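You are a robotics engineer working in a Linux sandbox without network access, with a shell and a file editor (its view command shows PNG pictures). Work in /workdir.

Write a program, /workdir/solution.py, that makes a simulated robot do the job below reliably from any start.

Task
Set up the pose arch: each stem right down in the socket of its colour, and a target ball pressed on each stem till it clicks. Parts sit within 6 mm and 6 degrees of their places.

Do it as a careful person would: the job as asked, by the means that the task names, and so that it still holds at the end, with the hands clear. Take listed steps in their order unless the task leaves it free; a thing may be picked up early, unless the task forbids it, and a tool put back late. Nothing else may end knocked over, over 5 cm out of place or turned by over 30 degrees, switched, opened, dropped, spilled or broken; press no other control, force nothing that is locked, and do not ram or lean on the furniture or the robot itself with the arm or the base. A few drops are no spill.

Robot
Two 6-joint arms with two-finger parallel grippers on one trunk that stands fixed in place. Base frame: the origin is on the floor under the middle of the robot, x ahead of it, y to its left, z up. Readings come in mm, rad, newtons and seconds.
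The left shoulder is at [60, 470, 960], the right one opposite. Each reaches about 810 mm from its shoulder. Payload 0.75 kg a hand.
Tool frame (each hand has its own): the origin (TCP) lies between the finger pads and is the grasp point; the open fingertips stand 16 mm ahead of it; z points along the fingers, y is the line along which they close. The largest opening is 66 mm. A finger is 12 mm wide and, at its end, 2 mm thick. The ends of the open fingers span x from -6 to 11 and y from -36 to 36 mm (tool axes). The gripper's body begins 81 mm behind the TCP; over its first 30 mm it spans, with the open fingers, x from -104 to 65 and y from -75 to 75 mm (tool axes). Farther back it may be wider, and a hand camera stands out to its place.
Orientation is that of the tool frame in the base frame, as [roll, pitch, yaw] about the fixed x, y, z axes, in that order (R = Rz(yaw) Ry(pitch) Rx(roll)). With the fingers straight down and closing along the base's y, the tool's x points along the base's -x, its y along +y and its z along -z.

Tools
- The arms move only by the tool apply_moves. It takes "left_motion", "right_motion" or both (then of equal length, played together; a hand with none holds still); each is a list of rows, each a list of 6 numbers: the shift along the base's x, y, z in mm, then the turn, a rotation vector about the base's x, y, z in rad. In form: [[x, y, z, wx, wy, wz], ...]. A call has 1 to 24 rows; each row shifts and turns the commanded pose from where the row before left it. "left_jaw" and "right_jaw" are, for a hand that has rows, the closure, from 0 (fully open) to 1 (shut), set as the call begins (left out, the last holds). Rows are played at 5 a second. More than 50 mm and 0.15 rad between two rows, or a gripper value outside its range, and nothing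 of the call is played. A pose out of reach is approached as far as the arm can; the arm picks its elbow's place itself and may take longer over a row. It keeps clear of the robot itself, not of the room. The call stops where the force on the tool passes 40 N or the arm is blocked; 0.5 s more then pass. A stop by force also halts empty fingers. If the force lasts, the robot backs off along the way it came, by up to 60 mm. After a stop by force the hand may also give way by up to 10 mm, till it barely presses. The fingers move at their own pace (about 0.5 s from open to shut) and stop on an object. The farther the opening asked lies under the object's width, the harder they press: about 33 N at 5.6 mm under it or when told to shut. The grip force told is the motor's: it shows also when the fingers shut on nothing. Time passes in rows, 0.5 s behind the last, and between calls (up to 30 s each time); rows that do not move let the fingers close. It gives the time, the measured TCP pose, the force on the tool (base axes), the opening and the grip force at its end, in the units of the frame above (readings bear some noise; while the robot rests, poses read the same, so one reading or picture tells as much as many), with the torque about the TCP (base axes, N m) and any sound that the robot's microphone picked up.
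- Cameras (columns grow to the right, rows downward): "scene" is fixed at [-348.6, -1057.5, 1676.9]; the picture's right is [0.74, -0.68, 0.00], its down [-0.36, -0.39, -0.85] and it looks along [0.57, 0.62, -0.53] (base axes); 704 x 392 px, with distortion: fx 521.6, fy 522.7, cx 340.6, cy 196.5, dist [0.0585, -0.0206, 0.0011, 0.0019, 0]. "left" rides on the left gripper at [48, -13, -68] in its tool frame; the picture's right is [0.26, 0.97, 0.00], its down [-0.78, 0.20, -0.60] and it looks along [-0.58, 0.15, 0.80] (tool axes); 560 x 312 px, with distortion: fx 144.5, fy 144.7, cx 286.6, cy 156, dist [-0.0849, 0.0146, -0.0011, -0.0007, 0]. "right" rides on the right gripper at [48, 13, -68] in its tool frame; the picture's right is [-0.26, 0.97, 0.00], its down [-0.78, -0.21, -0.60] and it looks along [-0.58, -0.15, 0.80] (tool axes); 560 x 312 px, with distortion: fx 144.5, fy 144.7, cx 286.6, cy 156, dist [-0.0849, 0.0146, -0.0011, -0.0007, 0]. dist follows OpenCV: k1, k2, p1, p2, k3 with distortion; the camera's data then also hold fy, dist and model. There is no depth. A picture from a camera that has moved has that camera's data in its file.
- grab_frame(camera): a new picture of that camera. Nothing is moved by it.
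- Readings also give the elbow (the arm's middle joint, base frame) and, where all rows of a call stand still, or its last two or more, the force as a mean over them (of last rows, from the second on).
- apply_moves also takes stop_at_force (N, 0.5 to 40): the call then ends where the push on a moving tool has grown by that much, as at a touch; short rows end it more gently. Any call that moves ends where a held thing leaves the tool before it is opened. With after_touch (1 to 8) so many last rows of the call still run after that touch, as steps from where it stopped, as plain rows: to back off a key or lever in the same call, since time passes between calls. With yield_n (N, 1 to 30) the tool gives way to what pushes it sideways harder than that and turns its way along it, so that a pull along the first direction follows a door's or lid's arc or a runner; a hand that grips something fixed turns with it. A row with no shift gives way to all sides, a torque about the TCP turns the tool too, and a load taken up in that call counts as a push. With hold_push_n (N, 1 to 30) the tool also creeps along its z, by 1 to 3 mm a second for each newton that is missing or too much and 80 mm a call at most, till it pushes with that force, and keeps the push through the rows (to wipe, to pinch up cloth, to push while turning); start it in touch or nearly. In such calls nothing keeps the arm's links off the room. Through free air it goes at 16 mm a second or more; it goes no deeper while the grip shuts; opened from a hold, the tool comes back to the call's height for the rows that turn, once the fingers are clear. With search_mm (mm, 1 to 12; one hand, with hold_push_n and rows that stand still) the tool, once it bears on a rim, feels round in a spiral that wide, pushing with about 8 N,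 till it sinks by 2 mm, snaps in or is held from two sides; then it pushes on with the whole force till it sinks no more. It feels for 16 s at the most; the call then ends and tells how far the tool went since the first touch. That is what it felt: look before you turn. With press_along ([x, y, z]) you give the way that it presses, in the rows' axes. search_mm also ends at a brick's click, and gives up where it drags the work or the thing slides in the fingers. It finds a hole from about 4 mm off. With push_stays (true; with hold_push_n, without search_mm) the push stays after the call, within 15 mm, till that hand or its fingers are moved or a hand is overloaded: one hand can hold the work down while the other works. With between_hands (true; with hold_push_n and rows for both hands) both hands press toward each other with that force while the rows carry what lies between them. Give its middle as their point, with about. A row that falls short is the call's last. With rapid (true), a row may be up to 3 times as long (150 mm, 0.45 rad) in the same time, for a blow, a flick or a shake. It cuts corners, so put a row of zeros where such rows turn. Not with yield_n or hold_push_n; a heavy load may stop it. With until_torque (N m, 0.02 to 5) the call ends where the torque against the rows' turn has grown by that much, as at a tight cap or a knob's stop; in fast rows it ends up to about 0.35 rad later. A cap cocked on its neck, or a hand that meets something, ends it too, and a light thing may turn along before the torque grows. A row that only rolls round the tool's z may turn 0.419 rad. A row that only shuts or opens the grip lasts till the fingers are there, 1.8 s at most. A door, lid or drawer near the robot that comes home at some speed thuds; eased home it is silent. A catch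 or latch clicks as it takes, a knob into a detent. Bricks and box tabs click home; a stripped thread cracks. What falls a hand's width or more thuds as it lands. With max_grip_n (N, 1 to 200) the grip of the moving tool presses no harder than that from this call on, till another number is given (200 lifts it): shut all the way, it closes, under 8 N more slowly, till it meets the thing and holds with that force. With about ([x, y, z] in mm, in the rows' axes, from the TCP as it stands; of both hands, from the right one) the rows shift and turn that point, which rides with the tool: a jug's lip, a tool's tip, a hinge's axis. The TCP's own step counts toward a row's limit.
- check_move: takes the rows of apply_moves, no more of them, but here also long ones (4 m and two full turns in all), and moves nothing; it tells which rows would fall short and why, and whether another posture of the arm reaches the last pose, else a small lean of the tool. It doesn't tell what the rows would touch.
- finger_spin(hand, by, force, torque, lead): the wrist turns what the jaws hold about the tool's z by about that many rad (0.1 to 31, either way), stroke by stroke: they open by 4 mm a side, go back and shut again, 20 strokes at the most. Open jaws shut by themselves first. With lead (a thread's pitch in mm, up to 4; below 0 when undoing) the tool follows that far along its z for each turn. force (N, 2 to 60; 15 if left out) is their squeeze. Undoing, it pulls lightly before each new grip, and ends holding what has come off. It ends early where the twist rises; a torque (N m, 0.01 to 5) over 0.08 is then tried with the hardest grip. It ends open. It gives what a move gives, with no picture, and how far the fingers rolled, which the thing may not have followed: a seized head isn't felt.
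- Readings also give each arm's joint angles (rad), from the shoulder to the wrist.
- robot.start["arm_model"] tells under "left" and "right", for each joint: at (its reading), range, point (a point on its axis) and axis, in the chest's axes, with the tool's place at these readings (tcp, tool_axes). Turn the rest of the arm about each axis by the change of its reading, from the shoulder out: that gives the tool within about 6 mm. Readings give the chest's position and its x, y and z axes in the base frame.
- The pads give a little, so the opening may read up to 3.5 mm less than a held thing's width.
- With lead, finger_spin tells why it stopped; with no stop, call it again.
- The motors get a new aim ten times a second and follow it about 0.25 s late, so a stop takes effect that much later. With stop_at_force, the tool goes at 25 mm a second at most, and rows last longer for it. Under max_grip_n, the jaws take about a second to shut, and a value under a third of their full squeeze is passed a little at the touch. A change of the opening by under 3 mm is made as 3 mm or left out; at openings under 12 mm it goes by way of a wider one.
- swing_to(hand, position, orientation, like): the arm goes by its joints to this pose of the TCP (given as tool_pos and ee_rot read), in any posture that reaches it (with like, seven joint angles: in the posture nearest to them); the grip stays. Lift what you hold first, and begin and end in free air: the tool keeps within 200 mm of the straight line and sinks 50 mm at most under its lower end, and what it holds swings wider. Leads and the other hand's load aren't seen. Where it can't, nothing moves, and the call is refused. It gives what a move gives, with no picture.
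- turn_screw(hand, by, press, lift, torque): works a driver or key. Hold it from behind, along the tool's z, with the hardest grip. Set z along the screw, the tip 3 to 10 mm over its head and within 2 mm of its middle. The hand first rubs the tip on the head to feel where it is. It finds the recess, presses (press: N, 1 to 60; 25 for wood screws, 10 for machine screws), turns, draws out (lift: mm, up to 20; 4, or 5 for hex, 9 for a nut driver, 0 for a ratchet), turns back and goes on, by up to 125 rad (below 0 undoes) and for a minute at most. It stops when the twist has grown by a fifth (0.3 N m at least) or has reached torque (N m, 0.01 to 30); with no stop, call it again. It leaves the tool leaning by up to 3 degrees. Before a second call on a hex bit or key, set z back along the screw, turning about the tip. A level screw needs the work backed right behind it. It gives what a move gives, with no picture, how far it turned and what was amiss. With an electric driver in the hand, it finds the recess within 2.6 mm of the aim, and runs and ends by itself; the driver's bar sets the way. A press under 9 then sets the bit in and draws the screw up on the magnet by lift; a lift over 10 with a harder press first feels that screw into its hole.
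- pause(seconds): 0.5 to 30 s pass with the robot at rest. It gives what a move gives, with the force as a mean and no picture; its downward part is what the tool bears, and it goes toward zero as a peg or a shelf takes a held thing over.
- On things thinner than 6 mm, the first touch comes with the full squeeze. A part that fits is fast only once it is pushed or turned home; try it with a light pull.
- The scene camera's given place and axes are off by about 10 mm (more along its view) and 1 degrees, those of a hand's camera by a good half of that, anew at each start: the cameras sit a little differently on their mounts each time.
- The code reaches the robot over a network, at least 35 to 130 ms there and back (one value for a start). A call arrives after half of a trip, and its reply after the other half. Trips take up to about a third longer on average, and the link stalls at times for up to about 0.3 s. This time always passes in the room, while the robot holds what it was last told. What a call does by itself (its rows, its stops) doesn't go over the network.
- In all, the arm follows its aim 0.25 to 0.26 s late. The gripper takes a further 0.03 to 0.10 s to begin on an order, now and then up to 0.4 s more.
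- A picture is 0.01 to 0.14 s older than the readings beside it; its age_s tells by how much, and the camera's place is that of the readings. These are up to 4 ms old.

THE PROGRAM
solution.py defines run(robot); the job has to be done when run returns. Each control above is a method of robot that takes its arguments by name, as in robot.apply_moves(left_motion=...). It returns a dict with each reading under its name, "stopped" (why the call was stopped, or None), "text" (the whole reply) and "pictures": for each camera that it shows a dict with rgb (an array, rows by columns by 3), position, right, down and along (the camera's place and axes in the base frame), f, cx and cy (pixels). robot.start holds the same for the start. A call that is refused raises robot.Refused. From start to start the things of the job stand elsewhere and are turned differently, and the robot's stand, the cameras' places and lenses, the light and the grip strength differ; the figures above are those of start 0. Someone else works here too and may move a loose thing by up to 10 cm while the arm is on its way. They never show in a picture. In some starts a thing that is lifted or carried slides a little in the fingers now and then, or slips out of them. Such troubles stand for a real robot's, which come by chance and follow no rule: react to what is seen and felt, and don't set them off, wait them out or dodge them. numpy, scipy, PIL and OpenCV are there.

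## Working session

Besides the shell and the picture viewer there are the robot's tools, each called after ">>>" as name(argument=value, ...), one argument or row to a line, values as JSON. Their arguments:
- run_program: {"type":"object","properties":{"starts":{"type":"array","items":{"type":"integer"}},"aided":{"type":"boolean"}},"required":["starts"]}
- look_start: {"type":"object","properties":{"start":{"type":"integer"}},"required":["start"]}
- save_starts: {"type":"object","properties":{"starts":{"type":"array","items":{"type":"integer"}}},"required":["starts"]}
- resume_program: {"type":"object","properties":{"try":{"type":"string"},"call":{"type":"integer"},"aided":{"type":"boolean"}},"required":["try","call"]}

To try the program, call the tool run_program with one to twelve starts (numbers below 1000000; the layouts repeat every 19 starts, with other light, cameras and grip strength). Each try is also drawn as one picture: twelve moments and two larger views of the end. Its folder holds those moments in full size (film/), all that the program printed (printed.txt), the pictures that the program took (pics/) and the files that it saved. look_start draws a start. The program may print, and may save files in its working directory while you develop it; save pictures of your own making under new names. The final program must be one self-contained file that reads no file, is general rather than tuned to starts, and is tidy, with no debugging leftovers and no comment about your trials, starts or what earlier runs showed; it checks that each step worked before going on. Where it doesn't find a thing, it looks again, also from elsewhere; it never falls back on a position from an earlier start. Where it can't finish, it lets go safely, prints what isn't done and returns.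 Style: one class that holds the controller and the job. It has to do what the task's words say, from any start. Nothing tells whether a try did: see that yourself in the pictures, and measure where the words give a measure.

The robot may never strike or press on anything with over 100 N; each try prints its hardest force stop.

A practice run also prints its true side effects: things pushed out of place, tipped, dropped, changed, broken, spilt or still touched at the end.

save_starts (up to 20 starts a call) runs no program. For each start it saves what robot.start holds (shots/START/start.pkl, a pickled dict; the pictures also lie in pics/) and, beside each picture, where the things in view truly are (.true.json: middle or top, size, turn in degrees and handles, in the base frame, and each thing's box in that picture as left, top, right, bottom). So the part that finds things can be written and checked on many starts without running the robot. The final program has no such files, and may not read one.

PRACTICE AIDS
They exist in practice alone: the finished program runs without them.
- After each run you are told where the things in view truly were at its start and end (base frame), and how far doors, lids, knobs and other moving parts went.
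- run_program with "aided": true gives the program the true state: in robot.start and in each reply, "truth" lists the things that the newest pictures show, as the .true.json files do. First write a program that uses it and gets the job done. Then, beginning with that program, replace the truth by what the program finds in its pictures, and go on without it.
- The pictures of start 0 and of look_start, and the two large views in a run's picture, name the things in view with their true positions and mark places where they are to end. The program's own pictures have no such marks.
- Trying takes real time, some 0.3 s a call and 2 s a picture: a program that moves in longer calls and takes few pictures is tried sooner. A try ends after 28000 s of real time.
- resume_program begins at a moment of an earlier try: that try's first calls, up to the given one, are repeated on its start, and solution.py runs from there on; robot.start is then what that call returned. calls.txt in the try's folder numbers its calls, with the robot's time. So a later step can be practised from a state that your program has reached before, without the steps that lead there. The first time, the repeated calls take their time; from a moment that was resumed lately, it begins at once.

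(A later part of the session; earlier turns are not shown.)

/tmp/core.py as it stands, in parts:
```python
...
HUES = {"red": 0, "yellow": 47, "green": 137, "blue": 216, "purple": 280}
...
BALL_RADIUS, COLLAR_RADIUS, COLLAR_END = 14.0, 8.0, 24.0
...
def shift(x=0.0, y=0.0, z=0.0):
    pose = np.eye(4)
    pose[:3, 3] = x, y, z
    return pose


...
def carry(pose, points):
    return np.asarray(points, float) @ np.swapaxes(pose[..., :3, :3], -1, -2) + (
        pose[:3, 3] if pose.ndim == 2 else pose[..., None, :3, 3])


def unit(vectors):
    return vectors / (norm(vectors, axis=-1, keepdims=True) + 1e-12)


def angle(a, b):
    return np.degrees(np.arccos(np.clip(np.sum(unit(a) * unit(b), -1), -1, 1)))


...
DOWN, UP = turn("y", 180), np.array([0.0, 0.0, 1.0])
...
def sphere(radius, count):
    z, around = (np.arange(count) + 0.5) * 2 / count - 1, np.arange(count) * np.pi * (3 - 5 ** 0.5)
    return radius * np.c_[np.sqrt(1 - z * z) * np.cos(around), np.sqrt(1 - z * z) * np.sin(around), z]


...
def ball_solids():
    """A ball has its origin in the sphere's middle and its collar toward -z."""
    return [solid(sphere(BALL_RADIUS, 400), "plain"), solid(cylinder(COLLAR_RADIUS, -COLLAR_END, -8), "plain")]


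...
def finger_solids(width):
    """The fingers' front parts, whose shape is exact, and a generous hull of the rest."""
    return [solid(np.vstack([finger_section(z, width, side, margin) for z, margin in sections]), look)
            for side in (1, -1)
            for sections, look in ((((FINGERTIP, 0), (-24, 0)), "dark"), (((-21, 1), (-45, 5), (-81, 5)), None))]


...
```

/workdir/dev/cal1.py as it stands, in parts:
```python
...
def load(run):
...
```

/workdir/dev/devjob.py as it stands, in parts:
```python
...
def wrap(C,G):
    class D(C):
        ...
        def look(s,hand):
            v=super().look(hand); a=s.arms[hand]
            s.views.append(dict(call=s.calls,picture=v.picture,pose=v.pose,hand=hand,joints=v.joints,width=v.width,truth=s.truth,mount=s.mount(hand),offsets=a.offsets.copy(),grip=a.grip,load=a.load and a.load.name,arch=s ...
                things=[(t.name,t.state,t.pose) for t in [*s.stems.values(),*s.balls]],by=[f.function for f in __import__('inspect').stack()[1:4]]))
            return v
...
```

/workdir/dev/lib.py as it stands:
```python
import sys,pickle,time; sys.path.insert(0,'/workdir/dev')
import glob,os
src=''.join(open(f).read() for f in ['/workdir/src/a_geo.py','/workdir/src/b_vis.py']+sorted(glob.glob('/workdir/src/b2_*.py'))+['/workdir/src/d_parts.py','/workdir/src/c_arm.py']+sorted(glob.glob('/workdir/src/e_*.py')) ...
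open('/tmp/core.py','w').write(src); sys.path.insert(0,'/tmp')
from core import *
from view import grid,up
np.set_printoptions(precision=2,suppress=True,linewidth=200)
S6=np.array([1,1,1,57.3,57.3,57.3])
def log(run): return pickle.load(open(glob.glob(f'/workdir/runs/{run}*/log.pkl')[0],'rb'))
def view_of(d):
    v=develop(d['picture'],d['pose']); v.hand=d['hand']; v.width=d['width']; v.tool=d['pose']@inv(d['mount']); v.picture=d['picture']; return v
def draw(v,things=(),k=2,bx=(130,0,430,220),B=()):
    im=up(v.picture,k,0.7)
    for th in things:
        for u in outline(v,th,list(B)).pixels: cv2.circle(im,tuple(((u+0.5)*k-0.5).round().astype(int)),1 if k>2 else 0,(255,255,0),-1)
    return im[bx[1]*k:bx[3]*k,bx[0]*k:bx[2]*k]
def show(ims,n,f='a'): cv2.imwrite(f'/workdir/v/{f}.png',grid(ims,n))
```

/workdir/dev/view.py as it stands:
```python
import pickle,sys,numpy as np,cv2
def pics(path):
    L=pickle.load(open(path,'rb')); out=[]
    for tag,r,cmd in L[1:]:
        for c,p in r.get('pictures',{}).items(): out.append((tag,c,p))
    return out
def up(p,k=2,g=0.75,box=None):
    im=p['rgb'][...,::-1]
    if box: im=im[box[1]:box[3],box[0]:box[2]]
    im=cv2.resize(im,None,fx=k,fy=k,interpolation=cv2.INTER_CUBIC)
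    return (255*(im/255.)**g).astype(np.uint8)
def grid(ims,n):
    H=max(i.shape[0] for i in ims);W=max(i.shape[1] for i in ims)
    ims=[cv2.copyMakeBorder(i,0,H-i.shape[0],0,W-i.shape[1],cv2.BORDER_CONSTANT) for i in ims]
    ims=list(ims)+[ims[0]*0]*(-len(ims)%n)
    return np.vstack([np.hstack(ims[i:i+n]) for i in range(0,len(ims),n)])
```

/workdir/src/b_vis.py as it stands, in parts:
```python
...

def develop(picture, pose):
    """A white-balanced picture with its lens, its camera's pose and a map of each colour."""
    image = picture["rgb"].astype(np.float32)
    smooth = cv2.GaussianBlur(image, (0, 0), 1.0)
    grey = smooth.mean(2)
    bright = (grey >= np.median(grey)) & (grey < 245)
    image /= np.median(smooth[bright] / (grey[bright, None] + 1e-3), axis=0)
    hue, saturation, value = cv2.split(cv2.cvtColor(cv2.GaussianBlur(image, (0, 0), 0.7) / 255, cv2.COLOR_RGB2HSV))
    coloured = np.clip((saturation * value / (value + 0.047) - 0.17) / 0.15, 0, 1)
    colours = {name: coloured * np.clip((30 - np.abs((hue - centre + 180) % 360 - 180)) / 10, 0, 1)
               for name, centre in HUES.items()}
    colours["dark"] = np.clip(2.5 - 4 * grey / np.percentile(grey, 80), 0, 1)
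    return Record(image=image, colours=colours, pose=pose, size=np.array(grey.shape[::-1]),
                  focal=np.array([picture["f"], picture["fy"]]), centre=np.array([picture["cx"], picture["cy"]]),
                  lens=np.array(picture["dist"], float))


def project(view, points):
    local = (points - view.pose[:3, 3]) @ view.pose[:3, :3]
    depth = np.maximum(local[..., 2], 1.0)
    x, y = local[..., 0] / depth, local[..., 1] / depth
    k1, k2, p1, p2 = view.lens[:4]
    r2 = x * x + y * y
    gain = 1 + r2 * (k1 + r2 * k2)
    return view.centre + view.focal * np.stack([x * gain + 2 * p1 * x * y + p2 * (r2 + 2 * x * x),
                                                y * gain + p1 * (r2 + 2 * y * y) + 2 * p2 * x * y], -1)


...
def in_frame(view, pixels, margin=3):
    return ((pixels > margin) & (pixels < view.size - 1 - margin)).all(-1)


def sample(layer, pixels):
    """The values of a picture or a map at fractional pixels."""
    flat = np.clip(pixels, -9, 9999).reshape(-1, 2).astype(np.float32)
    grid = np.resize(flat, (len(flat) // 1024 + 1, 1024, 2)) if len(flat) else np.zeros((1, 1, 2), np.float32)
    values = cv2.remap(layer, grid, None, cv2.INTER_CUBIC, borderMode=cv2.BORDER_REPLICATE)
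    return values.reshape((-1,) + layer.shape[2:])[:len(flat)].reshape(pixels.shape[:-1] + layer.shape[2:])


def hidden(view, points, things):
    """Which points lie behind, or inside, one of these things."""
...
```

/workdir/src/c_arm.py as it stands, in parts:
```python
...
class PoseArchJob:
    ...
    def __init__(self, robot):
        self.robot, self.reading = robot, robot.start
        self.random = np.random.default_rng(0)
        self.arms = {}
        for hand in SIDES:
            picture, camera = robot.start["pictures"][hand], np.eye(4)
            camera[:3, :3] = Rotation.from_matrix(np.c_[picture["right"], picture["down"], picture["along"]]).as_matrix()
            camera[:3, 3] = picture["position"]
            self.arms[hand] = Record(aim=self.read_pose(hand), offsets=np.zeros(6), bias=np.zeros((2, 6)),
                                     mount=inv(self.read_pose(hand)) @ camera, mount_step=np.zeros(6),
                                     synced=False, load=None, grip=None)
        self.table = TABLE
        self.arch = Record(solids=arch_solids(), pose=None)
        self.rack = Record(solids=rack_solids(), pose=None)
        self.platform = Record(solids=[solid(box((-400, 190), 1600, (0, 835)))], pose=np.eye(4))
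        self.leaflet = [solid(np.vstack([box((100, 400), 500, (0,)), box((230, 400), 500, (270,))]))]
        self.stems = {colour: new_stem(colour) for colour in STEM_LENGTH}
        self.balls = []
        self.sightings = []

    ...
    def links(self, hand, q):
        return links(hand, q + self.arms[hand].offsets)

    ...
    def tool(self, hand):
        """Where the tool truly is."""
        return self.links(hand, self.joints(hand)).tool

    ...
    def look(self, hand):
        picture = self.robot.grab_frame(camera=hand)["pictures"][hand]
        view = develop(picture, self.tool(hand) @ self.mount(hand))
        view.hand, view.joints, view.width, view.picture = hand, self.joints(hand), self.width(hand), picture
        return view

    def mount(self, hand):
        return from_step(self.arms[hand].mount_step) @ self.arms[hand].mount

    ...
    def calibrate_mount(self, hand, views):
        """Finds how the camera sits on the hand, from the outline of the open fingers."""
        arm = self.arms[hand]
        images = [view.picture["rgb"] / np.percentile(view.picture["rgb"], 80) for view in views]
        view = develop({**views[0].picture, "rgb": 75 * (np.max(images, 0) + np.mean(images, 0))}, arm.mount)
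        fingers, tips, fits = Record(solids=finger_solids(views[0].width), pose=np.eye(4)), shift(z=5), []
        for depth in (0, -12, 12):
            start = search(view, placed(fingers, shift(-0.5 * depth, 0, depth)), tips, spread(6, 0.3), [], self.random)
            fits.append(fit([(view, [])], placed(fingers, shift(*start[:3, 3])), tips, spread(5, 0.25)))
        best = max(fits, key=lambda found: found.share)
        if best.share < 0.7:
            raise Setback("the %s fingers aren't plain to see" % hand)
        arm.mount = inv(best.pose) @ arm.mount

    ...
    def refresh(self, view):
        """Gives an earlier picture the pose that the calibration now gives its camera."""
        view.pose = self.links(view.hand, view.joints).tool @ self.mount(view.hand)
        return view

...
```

```bash
cd /workdir; python - <<'E'
import re
s=open('src/b_vis.py').read()
old=s[s.index('def develop'):s.index('def project')]
new='''def colour_cast(pictures):
    """The tint of the brighter half of these pictures, which is the table's."""
    smooth = np.vstack([cv2.GaussianBlur(picture["rgb"].astype(np.float32), (0, 0), 1.0) for picture in pictures])
    grey = smooth.mean(2)
    bright = (grey >= np.median(grey)) & (grey < 245)
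    return np.median(smooth[bright] / (grey[bright, None] + 1e-3), axis=0)


def develop(picture, pose, cast):
    """A white-balanced picture with its lens, its camera's pose and a map of each colour."""
    image = picture["rgb"].astype(np.float32) / cast
    hue, saturation, value = cv2.split(cv2.cvtColor(cv2.GaussianBlur(image, (0, 0), 0.7) / 255, cv2.COLOR_RGB2HSV))
    coloured = np.clip((saturation * value / (value + 0.047) - 0.17) / 0.15, 0, 1)
    colours = {name: coloured * np.clip((30 - np.abs((hue - centre + 180) % 360 - 180)) / 10, 0, 1)
               for name, centre in HUES.items()}
    smooth = cv2.GaussianBlur(image, (0, 0), 1.0)
    grey = smooth.mean(2)
    level = np.percentile(grey, 80)
    colours["dark"] = np.clip(2.5 - 4 * grey / level, 0, 1)
    # The balls are a shade warmer than the table, on their shaded side too.
    warmth = (smooth[..., 0] - smooth[..., 2]) / np.maximum(grey, 0.85 * level) / 0.05
    colours["pale"] = np.maximum(np.clip(warmth, 0, 1), picture["rgb"].max(2) > 247) * (1 - coloured)
    return Record(image=image, grey=image.mean(2) / level, colours=colours, pose=pose, size=np.array(grey.shape[::-1]),
                  focal=np.array([picture["f"], picture["fy"]]), centre=np.array([picture["cx"], picture["cy"]]),
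                  lens=np.array(picture["dist"], float))


'''
open('src/b_vis.py','w').write(s.replace(old,new))
s=open('dev/lib.py').read()
s=s.replace("def view_of(d):\n    v=develop(d['picture'],d['pose']);","def view_of(d):\n    v=develop(d['picture'],d['pose'],d['cast'] if 'cast' in d else colour_cast([d['picture']]));")
open('dev/lib.py','w').write(s)
s=open('dev/devjob.py').read()
s=s.replace("dict(call=s.calls,","dict(call=s.calls,cast=a.cast,")
open('dev/devjob.py','w').write(s)
s=open('src/c_arm.py').read()
s=s.replace("synced=False, load=None, grip=None)","cast=colour_cast([picture]), synced=False, load=None, grip=None)")
s=s.replace("view = develop(picture, self.tool(hand) @ self.mount(hand))","view = develop(picture, self.tool(hand) @ self.mount(hand), self.arms[hand].cast)")
s=s.replace('''        view = develop({**views[0].picture, "rgb": 75 * (np.max(images, 0) + np.mean(images, 0))}, arm.mount)''','''        arm.cast = colour_cast([view.picture for view in views])
        view = develop({**views[0].picture, "rgb": 75 * (np.max(images, 0) + np.mean(images, 0))}, arm.mount, arm.cast)''')
s=s.replace('''        """Gives an earlier picture the pose that the calibration now gives its camera."""
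        view.pose = self.links(view.hand, view.joints).tool @ self.mount(view.hand)
        return view''','''        """Develops an earlier picture again, with the calibration as it now is."""
        pose = self.links(view.hand, view.joints).tool @ self.mount(view.hand)
        vars(view).update(vars(develop(view.picture, pose, self.arms[view.hand].cast)))
        return view''')
open('src/c_arm.py','w').write(s)
E
cat > src/b2_ball.py <<'E'


def limb(view, centres, radii, count=24):
    """Rings of points round the lines of sight to these centres, indexed by centre, radius and direction."""
    sight = unit(centres - view.pose[:3, 3])
    sideways = unit(np.cross(sight, view.pose[:3, 1]))
    around = np.arange(count)[:, None] * 2 * np.pi / count
    ways = np.cos(around) * sideways[:, None] + np.sin(around) * np.cross(sight, sideways)[:, None]
    return centres[:, None, None] + np.array(radii)[:, None, None] * ways[:, None]


def roundness(view, centres):
    """How much each centre looks like that of a ball: 1 for a pale disc of its size on a plain ground."""
    pixels = project(view, limb(view, centres, BALL_RADIUS * np.array([0.35, 0.75, 1.3])))
    pale = sample(view.colours["pale"], pixels)
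    return ((pale[:, :2].min(1) - pale[:, 2]) * in_frame(view, pixels[:, 2], 0)).mean(1)


def ball_candidates(view, table, blockers):
    """The places on the table where a picture shows something like a ball, each with its roundness."""
    places = np.stack(np.meshgrid(np.arange(200, 800, 3.0), np.arange(-700, 600, 3.0), [table + 17]), -1)[:, :, 0]
    pixels = project(view, places)
    likely = (in_frame(view, pixels) & (norm(places - view.pose[:3, 3], axis=2) < 420)
              & (sample(view.colours["pale"], pixels) > 0.6))
    merit = np.zeros(likely.shape)
    merit[likely] = roundness(view, places[likely])
    peaks = (merit == maximum_filter(merit, 11)) & (merit > 0.3)
    clear = ~hidden(view, places[peaks], blockers)
    return list(zip(places[peaks][clear], merit[peaks][clear]))
E
cat > /tmp/b4.py <<'E'
exec(open('/workdir/dev/lib.py').read())
LAY=pickle.load(open('/workdir/dev/layouts.pkl','rb'))
for s in (5,8,10,18,14,7):
    V,M=log('011_start%d'%s); (X,Y),B=LAY[s]; W=V[-1]['arch']@inv(shift(X+140,Y-20,740)); C=carry(W,list(B))
    T=[];F=[]
    t=time.time()
    for k,d in enumerate(V):
        if k<9: continue
        v=view_of(d)
        for p,m in ball_candidates(v,d['table'],[Record(solids=finger_solids(66),pose=v.tool)]):
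            e=norm(C-p,axis=1)
            (T if e.min()<22 else F).append((k,round(m,2),int(e.argmin()),int(e.min())) if e.min()<22 else (k,round(m,2),carry(inv(V[-1]['arch']),p)[:2].round()))
    print(s,(time.time()-t)/(len(V)-9)); 
    for i in range(5): print('   ',i,[(k,float(m)) for k,m,j,e in T if j==i])
    print('  F',[(k,float(m),tuple(map(int,p))) for k,m,p in F])
E
python /tmp/b4.py
```

```text
5 0.056264709023868334
    0 [(12, 0.91), (16, 0.91), (17, 0.92)]
    1 [(11, 0.91), (12, 0.87), (14, 0.9), (16, 0.4), (17, 0.74), (18, 0.89), (19, 0.91), (20, 0.9), (21, 0.91), (22, 0.77), (23, 0.83), (24, 0.78), (25, 0.8)]
    2 [(12, 0.96), (13, 0.89), (16, 0.82), (20, 0.88), (21, 0.91), (22, 0.61), (23, 0.58), (25, 0.86)]
    3 [(12, 0.93), (13, 0.96), (16, 0.37), (17, 0.76), (22, 0.94), (23, 0.9), (24, 0.91), (25, 0.78)]
    4 [(13, 0.67), (22, 0.51), (23, 0.61), (24, 0.96), (25, 0.93)]
  F [(9, 0.48, (179, -255)), (9, 0.47, (144, -30)), (10, 0.47, (179, -252)), (10, 0.5, (141, -27)), (11, 0.35, (230, -208)), (11, 0.63, (-54, -158)), (11, 0.41, (-42, -74)), (11, 0.36, (148, -6)), (11, 0.53, (211, 24)), (11, 0.56, (136, 57)), (11, 0.56, (127, 132)), (14, 0.45, (194, -249)), (14, 0.33, (234, -193)), (14, 0.44, (183, -174)), (14, 0.48, (-27, -164)), (14, 0.54, (-48, -161)), (14, 0.47, (225, -160)), (15, 0.45, (194, -252)), (16, 0.5, (135, -72)), (17, 0.94, (-124, -308)), (17, 0.35, (129, -105)), (17, 0.34, (32, 178)), (19, 0.47, (185, -249)), (20, 0.44, (179, -255)), (21, 0.44, (191, -252)), (21, 0.52, (139, 0)), (22, 0.3, (-12, -161)), (23, 0.37, (24, -164)), (24, 0.8, (-118, -275)), (24, 0.41, (6, -164))]
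8 0.06545111712287455
    0 [(11, 0.91), (12, 0.87), (14, 0.7), (16, 0.96), (17, 0.94), (18, 0.71), (21, 0.76), (22, 0.84), (23, 0.81)]
    1 [(12, 0.94), (13, 0.91), (18, 0.91), (19, 0.84), (21, 0.91)]
    2 [(12, 0.92), (13, 0.91), (18, 0.92), (19, 0.92), (20, 0.94), (21, 0.93), (22, 0.82), (23, 0.81)]
    3 [(13, 0.86), (18, 0.52), (20, 0.92), (22, 0.97), (23, 0.96)]
    4 [(12, 0.88), (13, 0.82), (14, 0.96), (15, 0.72), (18, 0.88), (19, 0.92), (21, 0.87), (22, 0.48), (23, 0.46), (24, 0.9), (25, 0.9)]
  F [(9, 0.49, (80, -329)), (9, 0.33, (86, -137)), (9, 0.42, (92, -92)), (9, 0.55, (209, -53)), (9, 0.51, (107, -41)), (9, 0.32, (134, 76)), (10, 0.49, (74, -323)), (10, 0.31, (218, -89)), (10, 0.6, (116, -65)), (11, 0.34, (131, -185)), (11, 0.37, (92, -158)), (11, 0.32, (92, -98)), (11, 0.36, (98, -71)), (11, 0.49, (146, -71)), (11, 0.33, (98, -47)), (11, 0.49, (173, -20)), (11, 0.39, (176, 19)), (11, 0.31, (197, 43)), (11, 0.43, (104, 61)), (11, 0.47, (179, 70)), (12, 0.46, (89, -173)), (12, 0.37, (98, -86)), (12, 0.38, (113, -56)), (12, 0.37, (92, -23)), (12, 0.33, (98, 13)), (13, 0.45, (80, -335)), (13, 0.4, (86, -245)), (14, 0.44, (86, -332)), (14, 0.33, (119, -287)), (14, 0.37, (92, -212)), (14, 0.31, (122, -200)), (14, 0.46, (98, -53)), (14, 0.44, (101, -32)), (15, 0.33, (236, -347)), (15, 0.46, (176, -341)), (15, 0.35, (236, -323)), (15, 0.49, (89, -248)), (16, 0.45, (77, -329)), (16, 0.3, (77, -293)), (16, 0.38, (176, -278)), (16, 0.49, (80, -260)), (16, 0.51, (86, -143)), (16, 0.37, (95, -68)), (16, 0.33, (98, -14)), (17, 0.47, (80, -326)), (17, 0.36, (182, -305)), (17, 0.32, (161, -284)), (17, 0.48, (83, -269)), (17, 0.53, (86, -212)), (17, 0.3, (185, -179)), (17, 0.32, (92, -119)), (17, 0.34, (107, -98)), (17, 0.38, (95, -68)), (17, 0.57, (221, -32)), (17, 0.5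, (137, 16)), (18, 0.4, (74, -296)), (19, 0.48, (77, -329)), (19, 0.59, (101, -86)), (20, 0.45, (71, -332)), (20, 0.31, (182, -272)), (20, 0.46, (80, -194)), (21, 0.53, (80, -215)), (21, 0.33, (86, -134)), (21, 0.38, (146, -89)), (21, 0.45, (107, -53)), (24, 0.38, (194, -344)), (24, 0.39, (215, -344)), (24, 0.41, (80, -332)), (25, 0.4, (200, -341)), (25, 0.47, (80, -332)), (25, 0.35, (185, -263))]
10 0.05247803295359892
    0 [(11, 0.88), (12, 0.88), (13, 0.92), (16, 0.96), (17, 0.97), (19, 0.62), (21, 0.95)]
    1 [(11, 0.93), (12, 0.92), (14, 0.91), (15, 0.6), (16, 0.55), (18, 0.81), (19, 0.93), (20, 0.85), (21, 0.95)]
    2 [(9, 0.59), (10, 0.57), (11, 0.89), (12, 0.85), (14, 0.94), (15, 0.5), (16, 0.39), (17, 0.79), (18, 0.89), (19, 0.91), (20, 0.92), (21, 0.92)]
    3 [(11, 0.91), (13, 0.81), (14, 0.91), (15, 0.95), (18, 0.83), (19, 0.77), (21, 0.78), (22, 0.93), (23, 0.93)]
    4 [(13, 0.76), (14, 0.84), (15, 0.82), (19, 0.83), (20, 0.83), (21, 0.86), (23, 0.88), (24, 0.88), (25, 0.83)]
  F [(9, 0.45, (114, -108)), (9, 0.39, (222, -102)), (9, 0.49, (111, -30)), (9, 0.39, (123, 87)), (10, 0.45, (123, -111)), (10, 0.33, (225, -108)), (10, 0.49, (117, -33)), (10, 0.42, (129, 84)), (11, 0.63, (-51, -160)), (11, 0.31, (-45, -106)), (11, 0.47, (132, -105)), (11, 0.41, (-45, -85)), (11, 0.32, (171, -45)), (11, 0.31, (120, 72)), (12, 0.4, (123, -102)), (14, 0.54, (-42, -148)), (14, 0.48, (126, -18)), (16, 0.42, (123, -111)), (16, 0.48, (234, -105)), (16, 0.5, (117, -45)), (16, 0.32, (231, -15)), (16, 0.36, (195, -9)), (17, 0.56, (123, -102)), (17, 0.54, (120, -63)), (17, 0.42, (225, -30)), (17, 0.44, (147, 42)), (17, 0.37, (210, 57)), (17, 0.43, (153, 81)), (17, 0.5, (144, 150)), (17, 0.55, (123, 171)), (17, 0.32, (57, 195)), (18, 0.38, (123, -117)), (18, 0.44, (198, -114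)), (19, 0.44, (126, -111)), (19, 0.52, (237, -105)), (19, 0.32, (222, -12)), (21, 0.45, (123, -108)), (21, 0.43, (237, -102)), (21, 0.33, (231, -15))]
18 0.053043702069450825
    0 [(12, 0.91), (13, 0.6), (16, 0.84), (17, 0.95)]
    1 [(12, 0.76), (13, 0.8), (16, 0.9), (17, 0.88), (18, 0.86), (19, 0.86), (22, 0.85), (24, 0.69), (25, 0.75)]
    2 [(9, 0.94), (10, 0.91), (11, 0.94), (12, 0.75), (13, 0.74), (14, 0.97), (15, 0.91), (16, 0.74), (18, 0.86), (20, 0.93), (21, 0.95), (22, 0.74), (23, 0.79), (24, 0.76), (25, 0.73)]
    3 [(12, 0.94), (13, 0.86), (16, 0.9), (17, 0.89), (18, 0.79), (22, 0.88), (23, 0.89), (24, 0.9), (25, 0.9)]
    4 [(13, 0.95), (16, 0.95), (17, 0.47), (22, 0.56), (23, 0.6), (24, 0.94), (25, 0.96)]
  F [(9, 0.45, (183, -278)), (9, 0.31, (153, -59)), (9, 0.42, (141, -23)), (9, 0.42, (123, 79)), (10, 0.49, (192, -281)), (10, 0.38, (150, -20)), (10, 0.31, (180, 4)), (10, 0.35, (129, 79)), (11, 0.41, (285, -188)), (11, 0.62, (-51, -151)), (11, 0.68, (-48, -88)), (11, 0.34, (171, -38)), (11, 0.58, (237, -14)), (11, 0.41, (148, 103)), (14, 0.42, (216, -284)), (14, 0.33, (258, -233)), (14, 0.53, (-33, -163)), (14, 0.38, (282, -164)), (14, 0.47, (192, -161)), (14, 0.36, (240, -143)), (15, 0.5, (213, -287)), (17, 0.32, (138, -89)), (18, 0.44, (201, -281)), (18, 0.45, (165, -71)), (19, 0.45, (198, -260)), (19, 0.56, (165, -41)), (19, 0.43, (156, 58)), (19, 0.41, (157, 82)), (20, 0.42, (210, -284)), (20, 0.31, (273, -176)), (21, 0.47, (207, -281)), (21, 0.43, (201, -230)), (21, 0.37, (273, -206))]
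14 0.05558841368731331
    0 [(12, 0.78), (13, 0.7), (16, 0.93), (17, 0.88), (20, 0.83), (21, 0.9), (25, 0.51)]
    1 [(9, 0.54), (10, 0.93), (11, 0.96), (12, 0.83), (14, 0.95), (15, 0.48), (16, 0.96), (17, 0.92), (18, 0.93), (19, 0.97), (20, 0.83), (21, 0.68), (22, 0.79), (23, 0.84), (25, 0.73)]
    2 [(12, 0.94), (13, 0.8), (20, 0.95), (21, 0.94)]
    3 [(13, 0.97), (22, 1.0), (23, 0.96), (24, 0.63), (25, 0.93)]
    4 [(13, 0.91), (22, 0.98), (23, 0.96), (24, 0.95), (25, 0.94)]
  F [(9, 0.49, (114, -239)), (9, 0.33, (210, -196)), (9, 0.46, (89, -44)), (10, 0.5, (108, -242)), (10, 0.39, (93, -146)), (10, 0.45, (120, -62)), (10, 0.38, (179, 5)), (11, 0.36, (162, -197)), (11, 0.54, (-48, -140)), (11, 0.53, (-45, -77)), (11, 0.39, (98, 4)), (11, 0.53, (149, 34)), (11, 0.5, (170, 92)), (11, 0.37, (80, 139)), (12, 0.39, (117, -164)), (12, 0.33, (95, -23)), (12, 0.48, (95, 13)), (14, 0.46, (129, -245)), (14, 0.44, (126, -185)), (14, 0.36, (150, -176)), (14, 0.55, (-30, -161)), (14, 0.33, (228, -142)), (14, 0.5, (104, -29)), (16, 0.36, (114, -167)), (16, 0.32, (105, -134)), (16, 0.43, (104, -47)), (17, 0.49, (120, -236)), (17, 0.31, (195, -184)), (17, 0.47, (114, -170)), (17, 0.36, (167, -2)), (17, 0.47, (74, 169)), (18, 0.47, (123, -245)), (18, 0.32, (201, -178)), (18, 0.46, (111, -146)), (19, 0.48, (120, -239)), (19, 0.38, (219, -196)), (20, 0.37, (117, -239)), (20, 0.36, (102, -140)), (20, 0.44, (102, -74)), (25, 0.4, (120, -254))]
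7 0.05549848780912511
    0 [(12, 0.96), (13, 0.8), (16, 0.95), (17, 0.94), (19, 0.74), (21, 0.58)]
    1 [(12, 0.96), (13, 0.93), (16, 0.93), (17, 0.97), (18, 0.95), (19, 0.97), (20, 0.41)]
    2 [(12, 0.93), (13, 0.87), (16, 0.62), (17, 0.94), (18, 0.93), (19, 0.68), (20, 0.85), (21, 0.91), (22, 0.8), (24, 0.57), (25, 0.93)]
    3 [(9, 0.57), (10, 0.54), (11, 0.96), (12, 0.67), (14, 0.98), (16, 0.91), (17, 0.32), (18, 0.93), (21, 0.98), (22, 0.91), (23, 0.93), (25, 0.96)]
    4 [(12, 0.42), (13, 0.95), (16, 1.0), (20, 0.97), (24, 0.96), (25, 1.0)]
  F [(9, 0.51, (95, -254)), (9, 0.35, (204, -222)), (9, 0.49, (147, -29)), (10, 0.51, (92, -251)), (10, 0.34, (198, -219)), (10, 0.49, (144, -26)), (11, 0.42, (150, -191)), (11, 0.37, (121, -170)), (11, 0.63, (-47, -159)), (11, 0.31, (-44, -123)), (11, 0.41, (-43, -81)), (11, 0.43, (-34, -51)), (11, 0.39, (159, -5)), (11, 0.57, (219, 6)), (11, 0.39, (187, 72)), (12, 0.44, (114, -173)), (13, 0.41, (98, -263)), (14, 0.39, (251, -292)), (14, 0.48, (104, -257)), (14, 0.42, (114, -206)), (14, 0.42, (144, -194)), (14, 0.48, (-44, -165)), (14, 0.34, (10, -165)), (14, 0.46, (-23, -162)), (14, 0.37, (226, -165)), (14, 0.63, (-44, -123)), (15, 0.48, (182, -282)), (15, 0.32, (155, -275)), (15, 0.49, (104, -263)), (16, 0.44, (86, -256)), (16, 0.31, (115, -131)), (18, 0.45, (92, -257)), (18, 0.32, (19, -165)), (19, 0.31, (128, -95)), (19, 0.52, (146, -32)), (21, 0.49, (105, -209)), (22, 0.49, (105, -227)), (22, 0.33, (183, -210)), (22, 0.31, (190, -159)), (22, 0.35, (271, -103)), (23, 0.5, (98, -254)), (23, 0.33, (198, -213)), (25, 0.39, (92, -260))]
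```

```bash
cd /workdir; python - <<'E'
import json,glob,pickle
L=pickle.load(open('dev/layouts.pkl','rb'))
for s in range(19):
    seen={}
    for f in glob.glob(f'shots/{s}/pics/*.true.json'):
        for t in json.load(open(f))['things']:
            if 'stem' in t['name'] and 'rack' not in t['name'] or 'ball' in t['name'] and 'target ball'==t['name']: continue
            seen[t['name']]=t
    X,Y=L[s][0]
    if s==0: print(seen)
    print(s,[(n,t['centre'][0]-X-140,t['centre'][1]-Y+20,t['centre'][2],t['size'],t['yaw'],t['tilt']) for n,t in seen.items()])
E
tail -30 runs/011_start8/printed.txt | cut -c1-300
```

```text
{}
0 []
1 []
2 []
3 [('leaflet', 248.0, -47.0, 873.0, [420.0, 193.0, 265.0], -77.0, 0)]
4 []
5 []
6 []
7 []
8 [('leaflet', 188.0, -138.0, 873.0, [420.0, 193.0, 265.0], -93.0, 0)]
9 []
10 []
11 []
12 [('leaflet', 206.0, -133.0, 873.0, [420.0, 193.0, 265.0], -93.0, 0)]
13 []
14 []
15 []
16 [('leaflet', 246.0, 98.0, 873.0, [420.0, 193.0, 265.0], -88.0, 0)]
17 []
18 []
t 103.8 real 123 calls 64 table 739.4 arch [560.57  28.19 739.37   0.     0.     0.05] rack-arch [-141.31  289.71    0.      0.      0.      0.15]
left off [ 0.69  0.38 -0.73 -2.22  0.93  1.6 ] mount [ 52.37 -12.05 -68.52] [ 0.02  0.25  0.05 -0.04  0.06  0.03] n 9 chi [0.6 0.7 0.7 1.  0.8 0.6 0.9 0.9 0.7] bias [ 0.8  2.8  1.7  4.3  0.1  3.3 -5.3  1.2  0.1 -3.  -1.6 -2.7]
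right off [ 1.13  0.3  -0.4  -2.81 -0.19 -0.34] mount [ 42.99  13.38 -69.13] [-0.07 -0.1   0.06 -0.07  0.04 -0.01] n 6 chi [0.6 1.3 0.8 0.4 1.6 1. ] bias [ 1.9  2.5  2.4 -1.4  1.1  0.4  2.2 -1.  -0.3  0.2  1.2  2.1]
```

```bash
cd /workdir; cat >> src/b2_ball.py <<'E'


def finger_mask(view, blockers):
    """A map that is 1 where none of these things, which are near the camera, is in the picture."""
    mask = np.ones(view.grey.shape, np.float32)
    for thing in blockers:
        for body in thing.solids:
            pixels = project(view, carry(thing.pose, body.corners))
            cv2.fillConvexPoly(mask, cv2.convexHull(np.clip(pixels, -2000, 2000).round().astype(np.int32)), 0)
    return cv2.erode(mask, np.ones((5, 5)))


def collar_evidence(view, centre, ways):
    """How much a picture shows a collar that points each of these ways from a ball's centre.

    The shiny collar is striped along its axis, and the stripes end where it does.
    """
    eye = view.pose[:3, 3] - centre
    facing = unit(eye - (ways @ eye)[:, None] * ways)
    across, along = np.linspace(-10, 10, 21), np.arange(13, COLLAR_END + 4.1)
    section = (across[:, None] * np.cross(ways, facing)[:, None]
               + np.sqrt(np.maximum(COLLAR_RADIUS ** 2 - across ** 2, 0))[:, None] * facing[:, None])
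    points = section[:, :, None] + along[:, None] * ways[:, None, None]
    pixels = project(view, centre + points)
    free = (norm(np.cross(unit(points - eye), eye), axis=-1) > BALL_RADIUS + 1) | (points @ eye > BALL_RADIUS ** 2)
    free = free & in_frame(view, pixels) & (sample(view.mask, pixels) > 0.5)
    grey = np.sqrt(np.maximum(sample(cv2.GaussianBlur(view.grey, (0, 0), 0.6), pixels), 0.01))
    stripes = np.diff(grey, axis=1) * free[:, 1:] * free[:, :-1]
    foreshortening = norm(np.cross(ways, unit(eye)), axis=1)
    side = np.abs(stripes[..., along < COLLAR_END].sum(2)).sum(1)
    beyond = np.abs(stripes[..., along > COLLAR_END + 1].sum(2)).sum(1)
    steps = np.abs(grey[..., 2:] - grey[..., :-2]) * free[..., 2:] * free[..., :-2]
    end = steps[:, np.abs(across) < COLLAR_RADIUS][..., along[1:-1] == COLLAR_END].sum((1, 2))
    return (side - beyond) * foreshortening + 2 * end
E
cat > /tmp/b5.py <<'E'
exec(open('/workdir/dev/lib.py').read())
LAY=pickle.load(open('/workdir/dev/layouts.pkl','rb'))
def centre_fit(views,c,doubt=np.array([5,5,6.])):
    rng=np.random.default_rng(0); mean,width=c.copy(),doubt.copy()
    for it in range(8):
        C=mean+width*rng.normal(size=(150,3)); m=-0.01*(((C-c)/doubt)**2).sum(1)
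        for v in views:
            px=BALL_RADIUS+np.array([-1.3,1.3])*norm(c-v.pose[:3,3])/v.focal[0]
            P=project(v,limb(v,C,px,40)); p=sample(v.colours['pale'],P)
            m+=(p[:,0]-p[:,1]).mean(1)
        b=C[np.argsort(-m)[:15]]; mean,width=b[:8].mean(0),(width*0.3+b.std(0))
    return mean
ims=[]
ways=sphere(1,1500)
for s in (5,8,10,18,14,7):
    V,M=log('011_start%d'%s); (X,Y),B=LAY[s]; W=V[-1]['arch']@inv(shift(X+140,Y-20,740)); C=carry(W,list(B))
    for i,(c,(yaw,tilt)) in enumerate(zip(C,B.values())):
        vs=[view_of(d) for d in V[16+2*i:18+2*i]]
        for v in vs: v.mask=finger_mask(v,[Record(solids=finger_solids(66),pose=v.tool)])
        t=time.time()
        p=centre_fit(vs,c); t1=time.time()
        ok=ways[p[2]+24*ways[:,2]-8*np.sqrt(1-ways[:,2]**2)>V[-1]['table']-3]
        E=[collar_evidence(v,p,ok) for v in vs]; e=sum(E); a=ok[e.argmax()]
        other=e[angle(ok,a)>30].max()
        print(s,i,'err',p+5*a-c,'z',round(p[2]-V[-1]['table'],1),'yaw',yaw,round((np.degrees(np.arctan2(a[1],a[0]))-yaw+180)%360-180),'tilt',tilt,round(float(angle(a,-UP))),'ev',np.array([x[e.argmax()] for x in E]),round(other,1),round(t1-t,2),round(time.time()-t1,2))
        pose=shift(*p); pose[:3,:3]=Rotation.align_vectors([-a],[UP])[0].as_matrix()
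        for v in vs[:1]:
            u=project(v,p).round().astype(int)
            ims.append(draw(v,[Record(solids=ball_solids(),pose=pose)],4,(u[0]-32,u[1]-32,u[0]+32,u[1]+32)))
show(ims,6)
E
python /tmp/b5.py
```

```text
5 0 err [-0.16 -0.44 -0.79] z 13.3 yaw 162.0 0 tilt 75 77 ev [23.44 15.55] 15.9 0.01 0.14
5 1 err [-0.07  0.85  1.28] z 15.7 yaw 123.0 4 tilt 75 73 ev [13.91 17.52] 17.9 0.01 0.13
5 2 err [-4.59  0.74  9.04] z 31.7 yaw 90.0 86 tilt 0 117 ev [11.21 11.89] 16.3 0.01 0.18
5 3 err [ 0.46 -0.07  2.64] z 15.9 yaw 88.0 3 tilt 75 88 ev [ 7.96 16.27] 19.2 0.01 0.14
5 4 err [-8.04  1.61  5.47] z 16.3 yaw 94.0 73 tilt 75 104 ev [7.53 6.12] 12.0 0.01 0.13
8 0 err [-0.11  1.25  2.85] z 17.6 yaw -44.0 -2 tilt 75 69 ev [8.85 6.18] 13.3 0.01 0.15
8 1 err [-8.54  2.12  6.58] z 16.9 yaw -15.0 -166 tilt 75 122 ev [6.23 6.41] 12.4 0.01 0.14
8 2 err [0.87 1.43 3.21] z 17.6 yaw 121.0 -91 tilt 91 86 ev [18.23 23.74] 33.4 0.01 0.13
8 3 err [0.59 1.16 3.72] z 17.5 yaw 175.0 2 tilt 75 81 ev [24.42 15.92] 24.4 0.01 0.14
8 4 err [-0.08  1.48  2.82] z 17.0 yaw -43.0 -110 tilt 75 76 ev [22.3  21.03] 22.9 0.01 0.13
10 0 err [-1.14  1.05  0.72] z 14.8 yaw -130.0 92 tilt 102 100 ev [27.26 23.17] 30.7 0.01 0.12
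10 1 err [-1.96  1.56  1.65] z 14.7 yaw -85.0 -60 tilt 75 78 ev [23.23 25.07] 22.8 0.01 0.12
10 2 err [-1.36  1.35  1.97] z 15.3 yaw 51.0 63 tilt 75 74 ev [14.39 22.39] 19.6 0.01 0.12
10 3 err [-1.14  1.1  -0.89] z 14.0 yaw 124.0 -8 tilt 75 67 ev [13.87 15.59] 22.9 0.01 0.11
10 4 err [-1.77  0.63 -0.4 ] z 13.3 yaw 164.0 1 tilt 75 82 ev [18.16 23.47] 15.4 0.01 0.11
18 0 err [-0.57  0.71  1.13] z 15.9 yaw 59.0 0 tilt 75 70 ev [ 7.05 13.83] 16.4 0.01 0.12
18 1 err [-9.4   0.69  7.1 ] z 22.4 yaw 5.0 174 tilt 63 122 ev [11.38 11.53] 16.4 0.01 0.16
18 2 err [-1.19 -0.85  1.62] z 15.0 yaw -40.0 -15 tilt 75 86 ev [10.3  3.1] 11.0 0.01 0.13
18 3 err [-0.85  0.43  3.07] z 17.0 yaw 37.0 -155 tilt 75 80 ev [25.61 11.7 ] 25.1 0.01 0.12
18 4 err [0.69 1.14 1.25] z 16.1 yaw 139.0 -88 tilt 75 68 ev [ 6.74 14.73] 16.8 0.01 0.12
14 0 err [-1.28 -0.19  2.49] z 16.2 yaw 80.0 -149 tilt 91 94 ev [21.98  7.02] 18.8 0.01 0.12
14 1 err [ 0.11  0.7  -0.29] z 14.3 yaw -76.0 5 tilt 75 71 ev [7.89 9.6 ] 15.0 0.01 0.11
14 2 err [0.51 0.67 1.78] z 16.8 yaw -130.0 4 tilt 75 67 ev [12.39 23.79] 30.0 0.01 0.13
14 3 err [0.44 0.34 1.16] z 15.3 yaw 173.0 1 tilt 75 76 ev [23.77 17.66] 16.0 0.01 0.11
14 4 err [0.69 0.52 0.9 ] z 15.3 yaw -9.0 -2 tilt 75 73 ev [14.04  5.3 ] 17.0 0.01 0.11
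7 0 err [-0.    1.31  1.13] z 14.9 yaw -129.0 -1 tilt 75 81 ev [13.91 21.83] 14.7 0.01 0.11
7 1 err [-0.27  5.88  6.62] z 21.0 yaw -69.0 80 tilt 75 157 ev [13.43 13.46] 20.3 0.01 0.16
7 2 err [-0.3   0.76  0.29] z 20.5 yaw 68.0 1 tilt 75 76 ev [ 6.1  25.75] 25.5 0.01 0.14
7 3 err [ 0.2   0.1  -1.38] z 12.9 yaw 1.0 -4 tilt 75 75 ev [8.34 3.42] 11.5 0.01 0.13
7 4 err [ 1.16 -0.03 -2.35] z 12.1 yaw -41.0 -2 tilt 75 74 ev [13.61  5.86] 15.1 0.01 0.1
```

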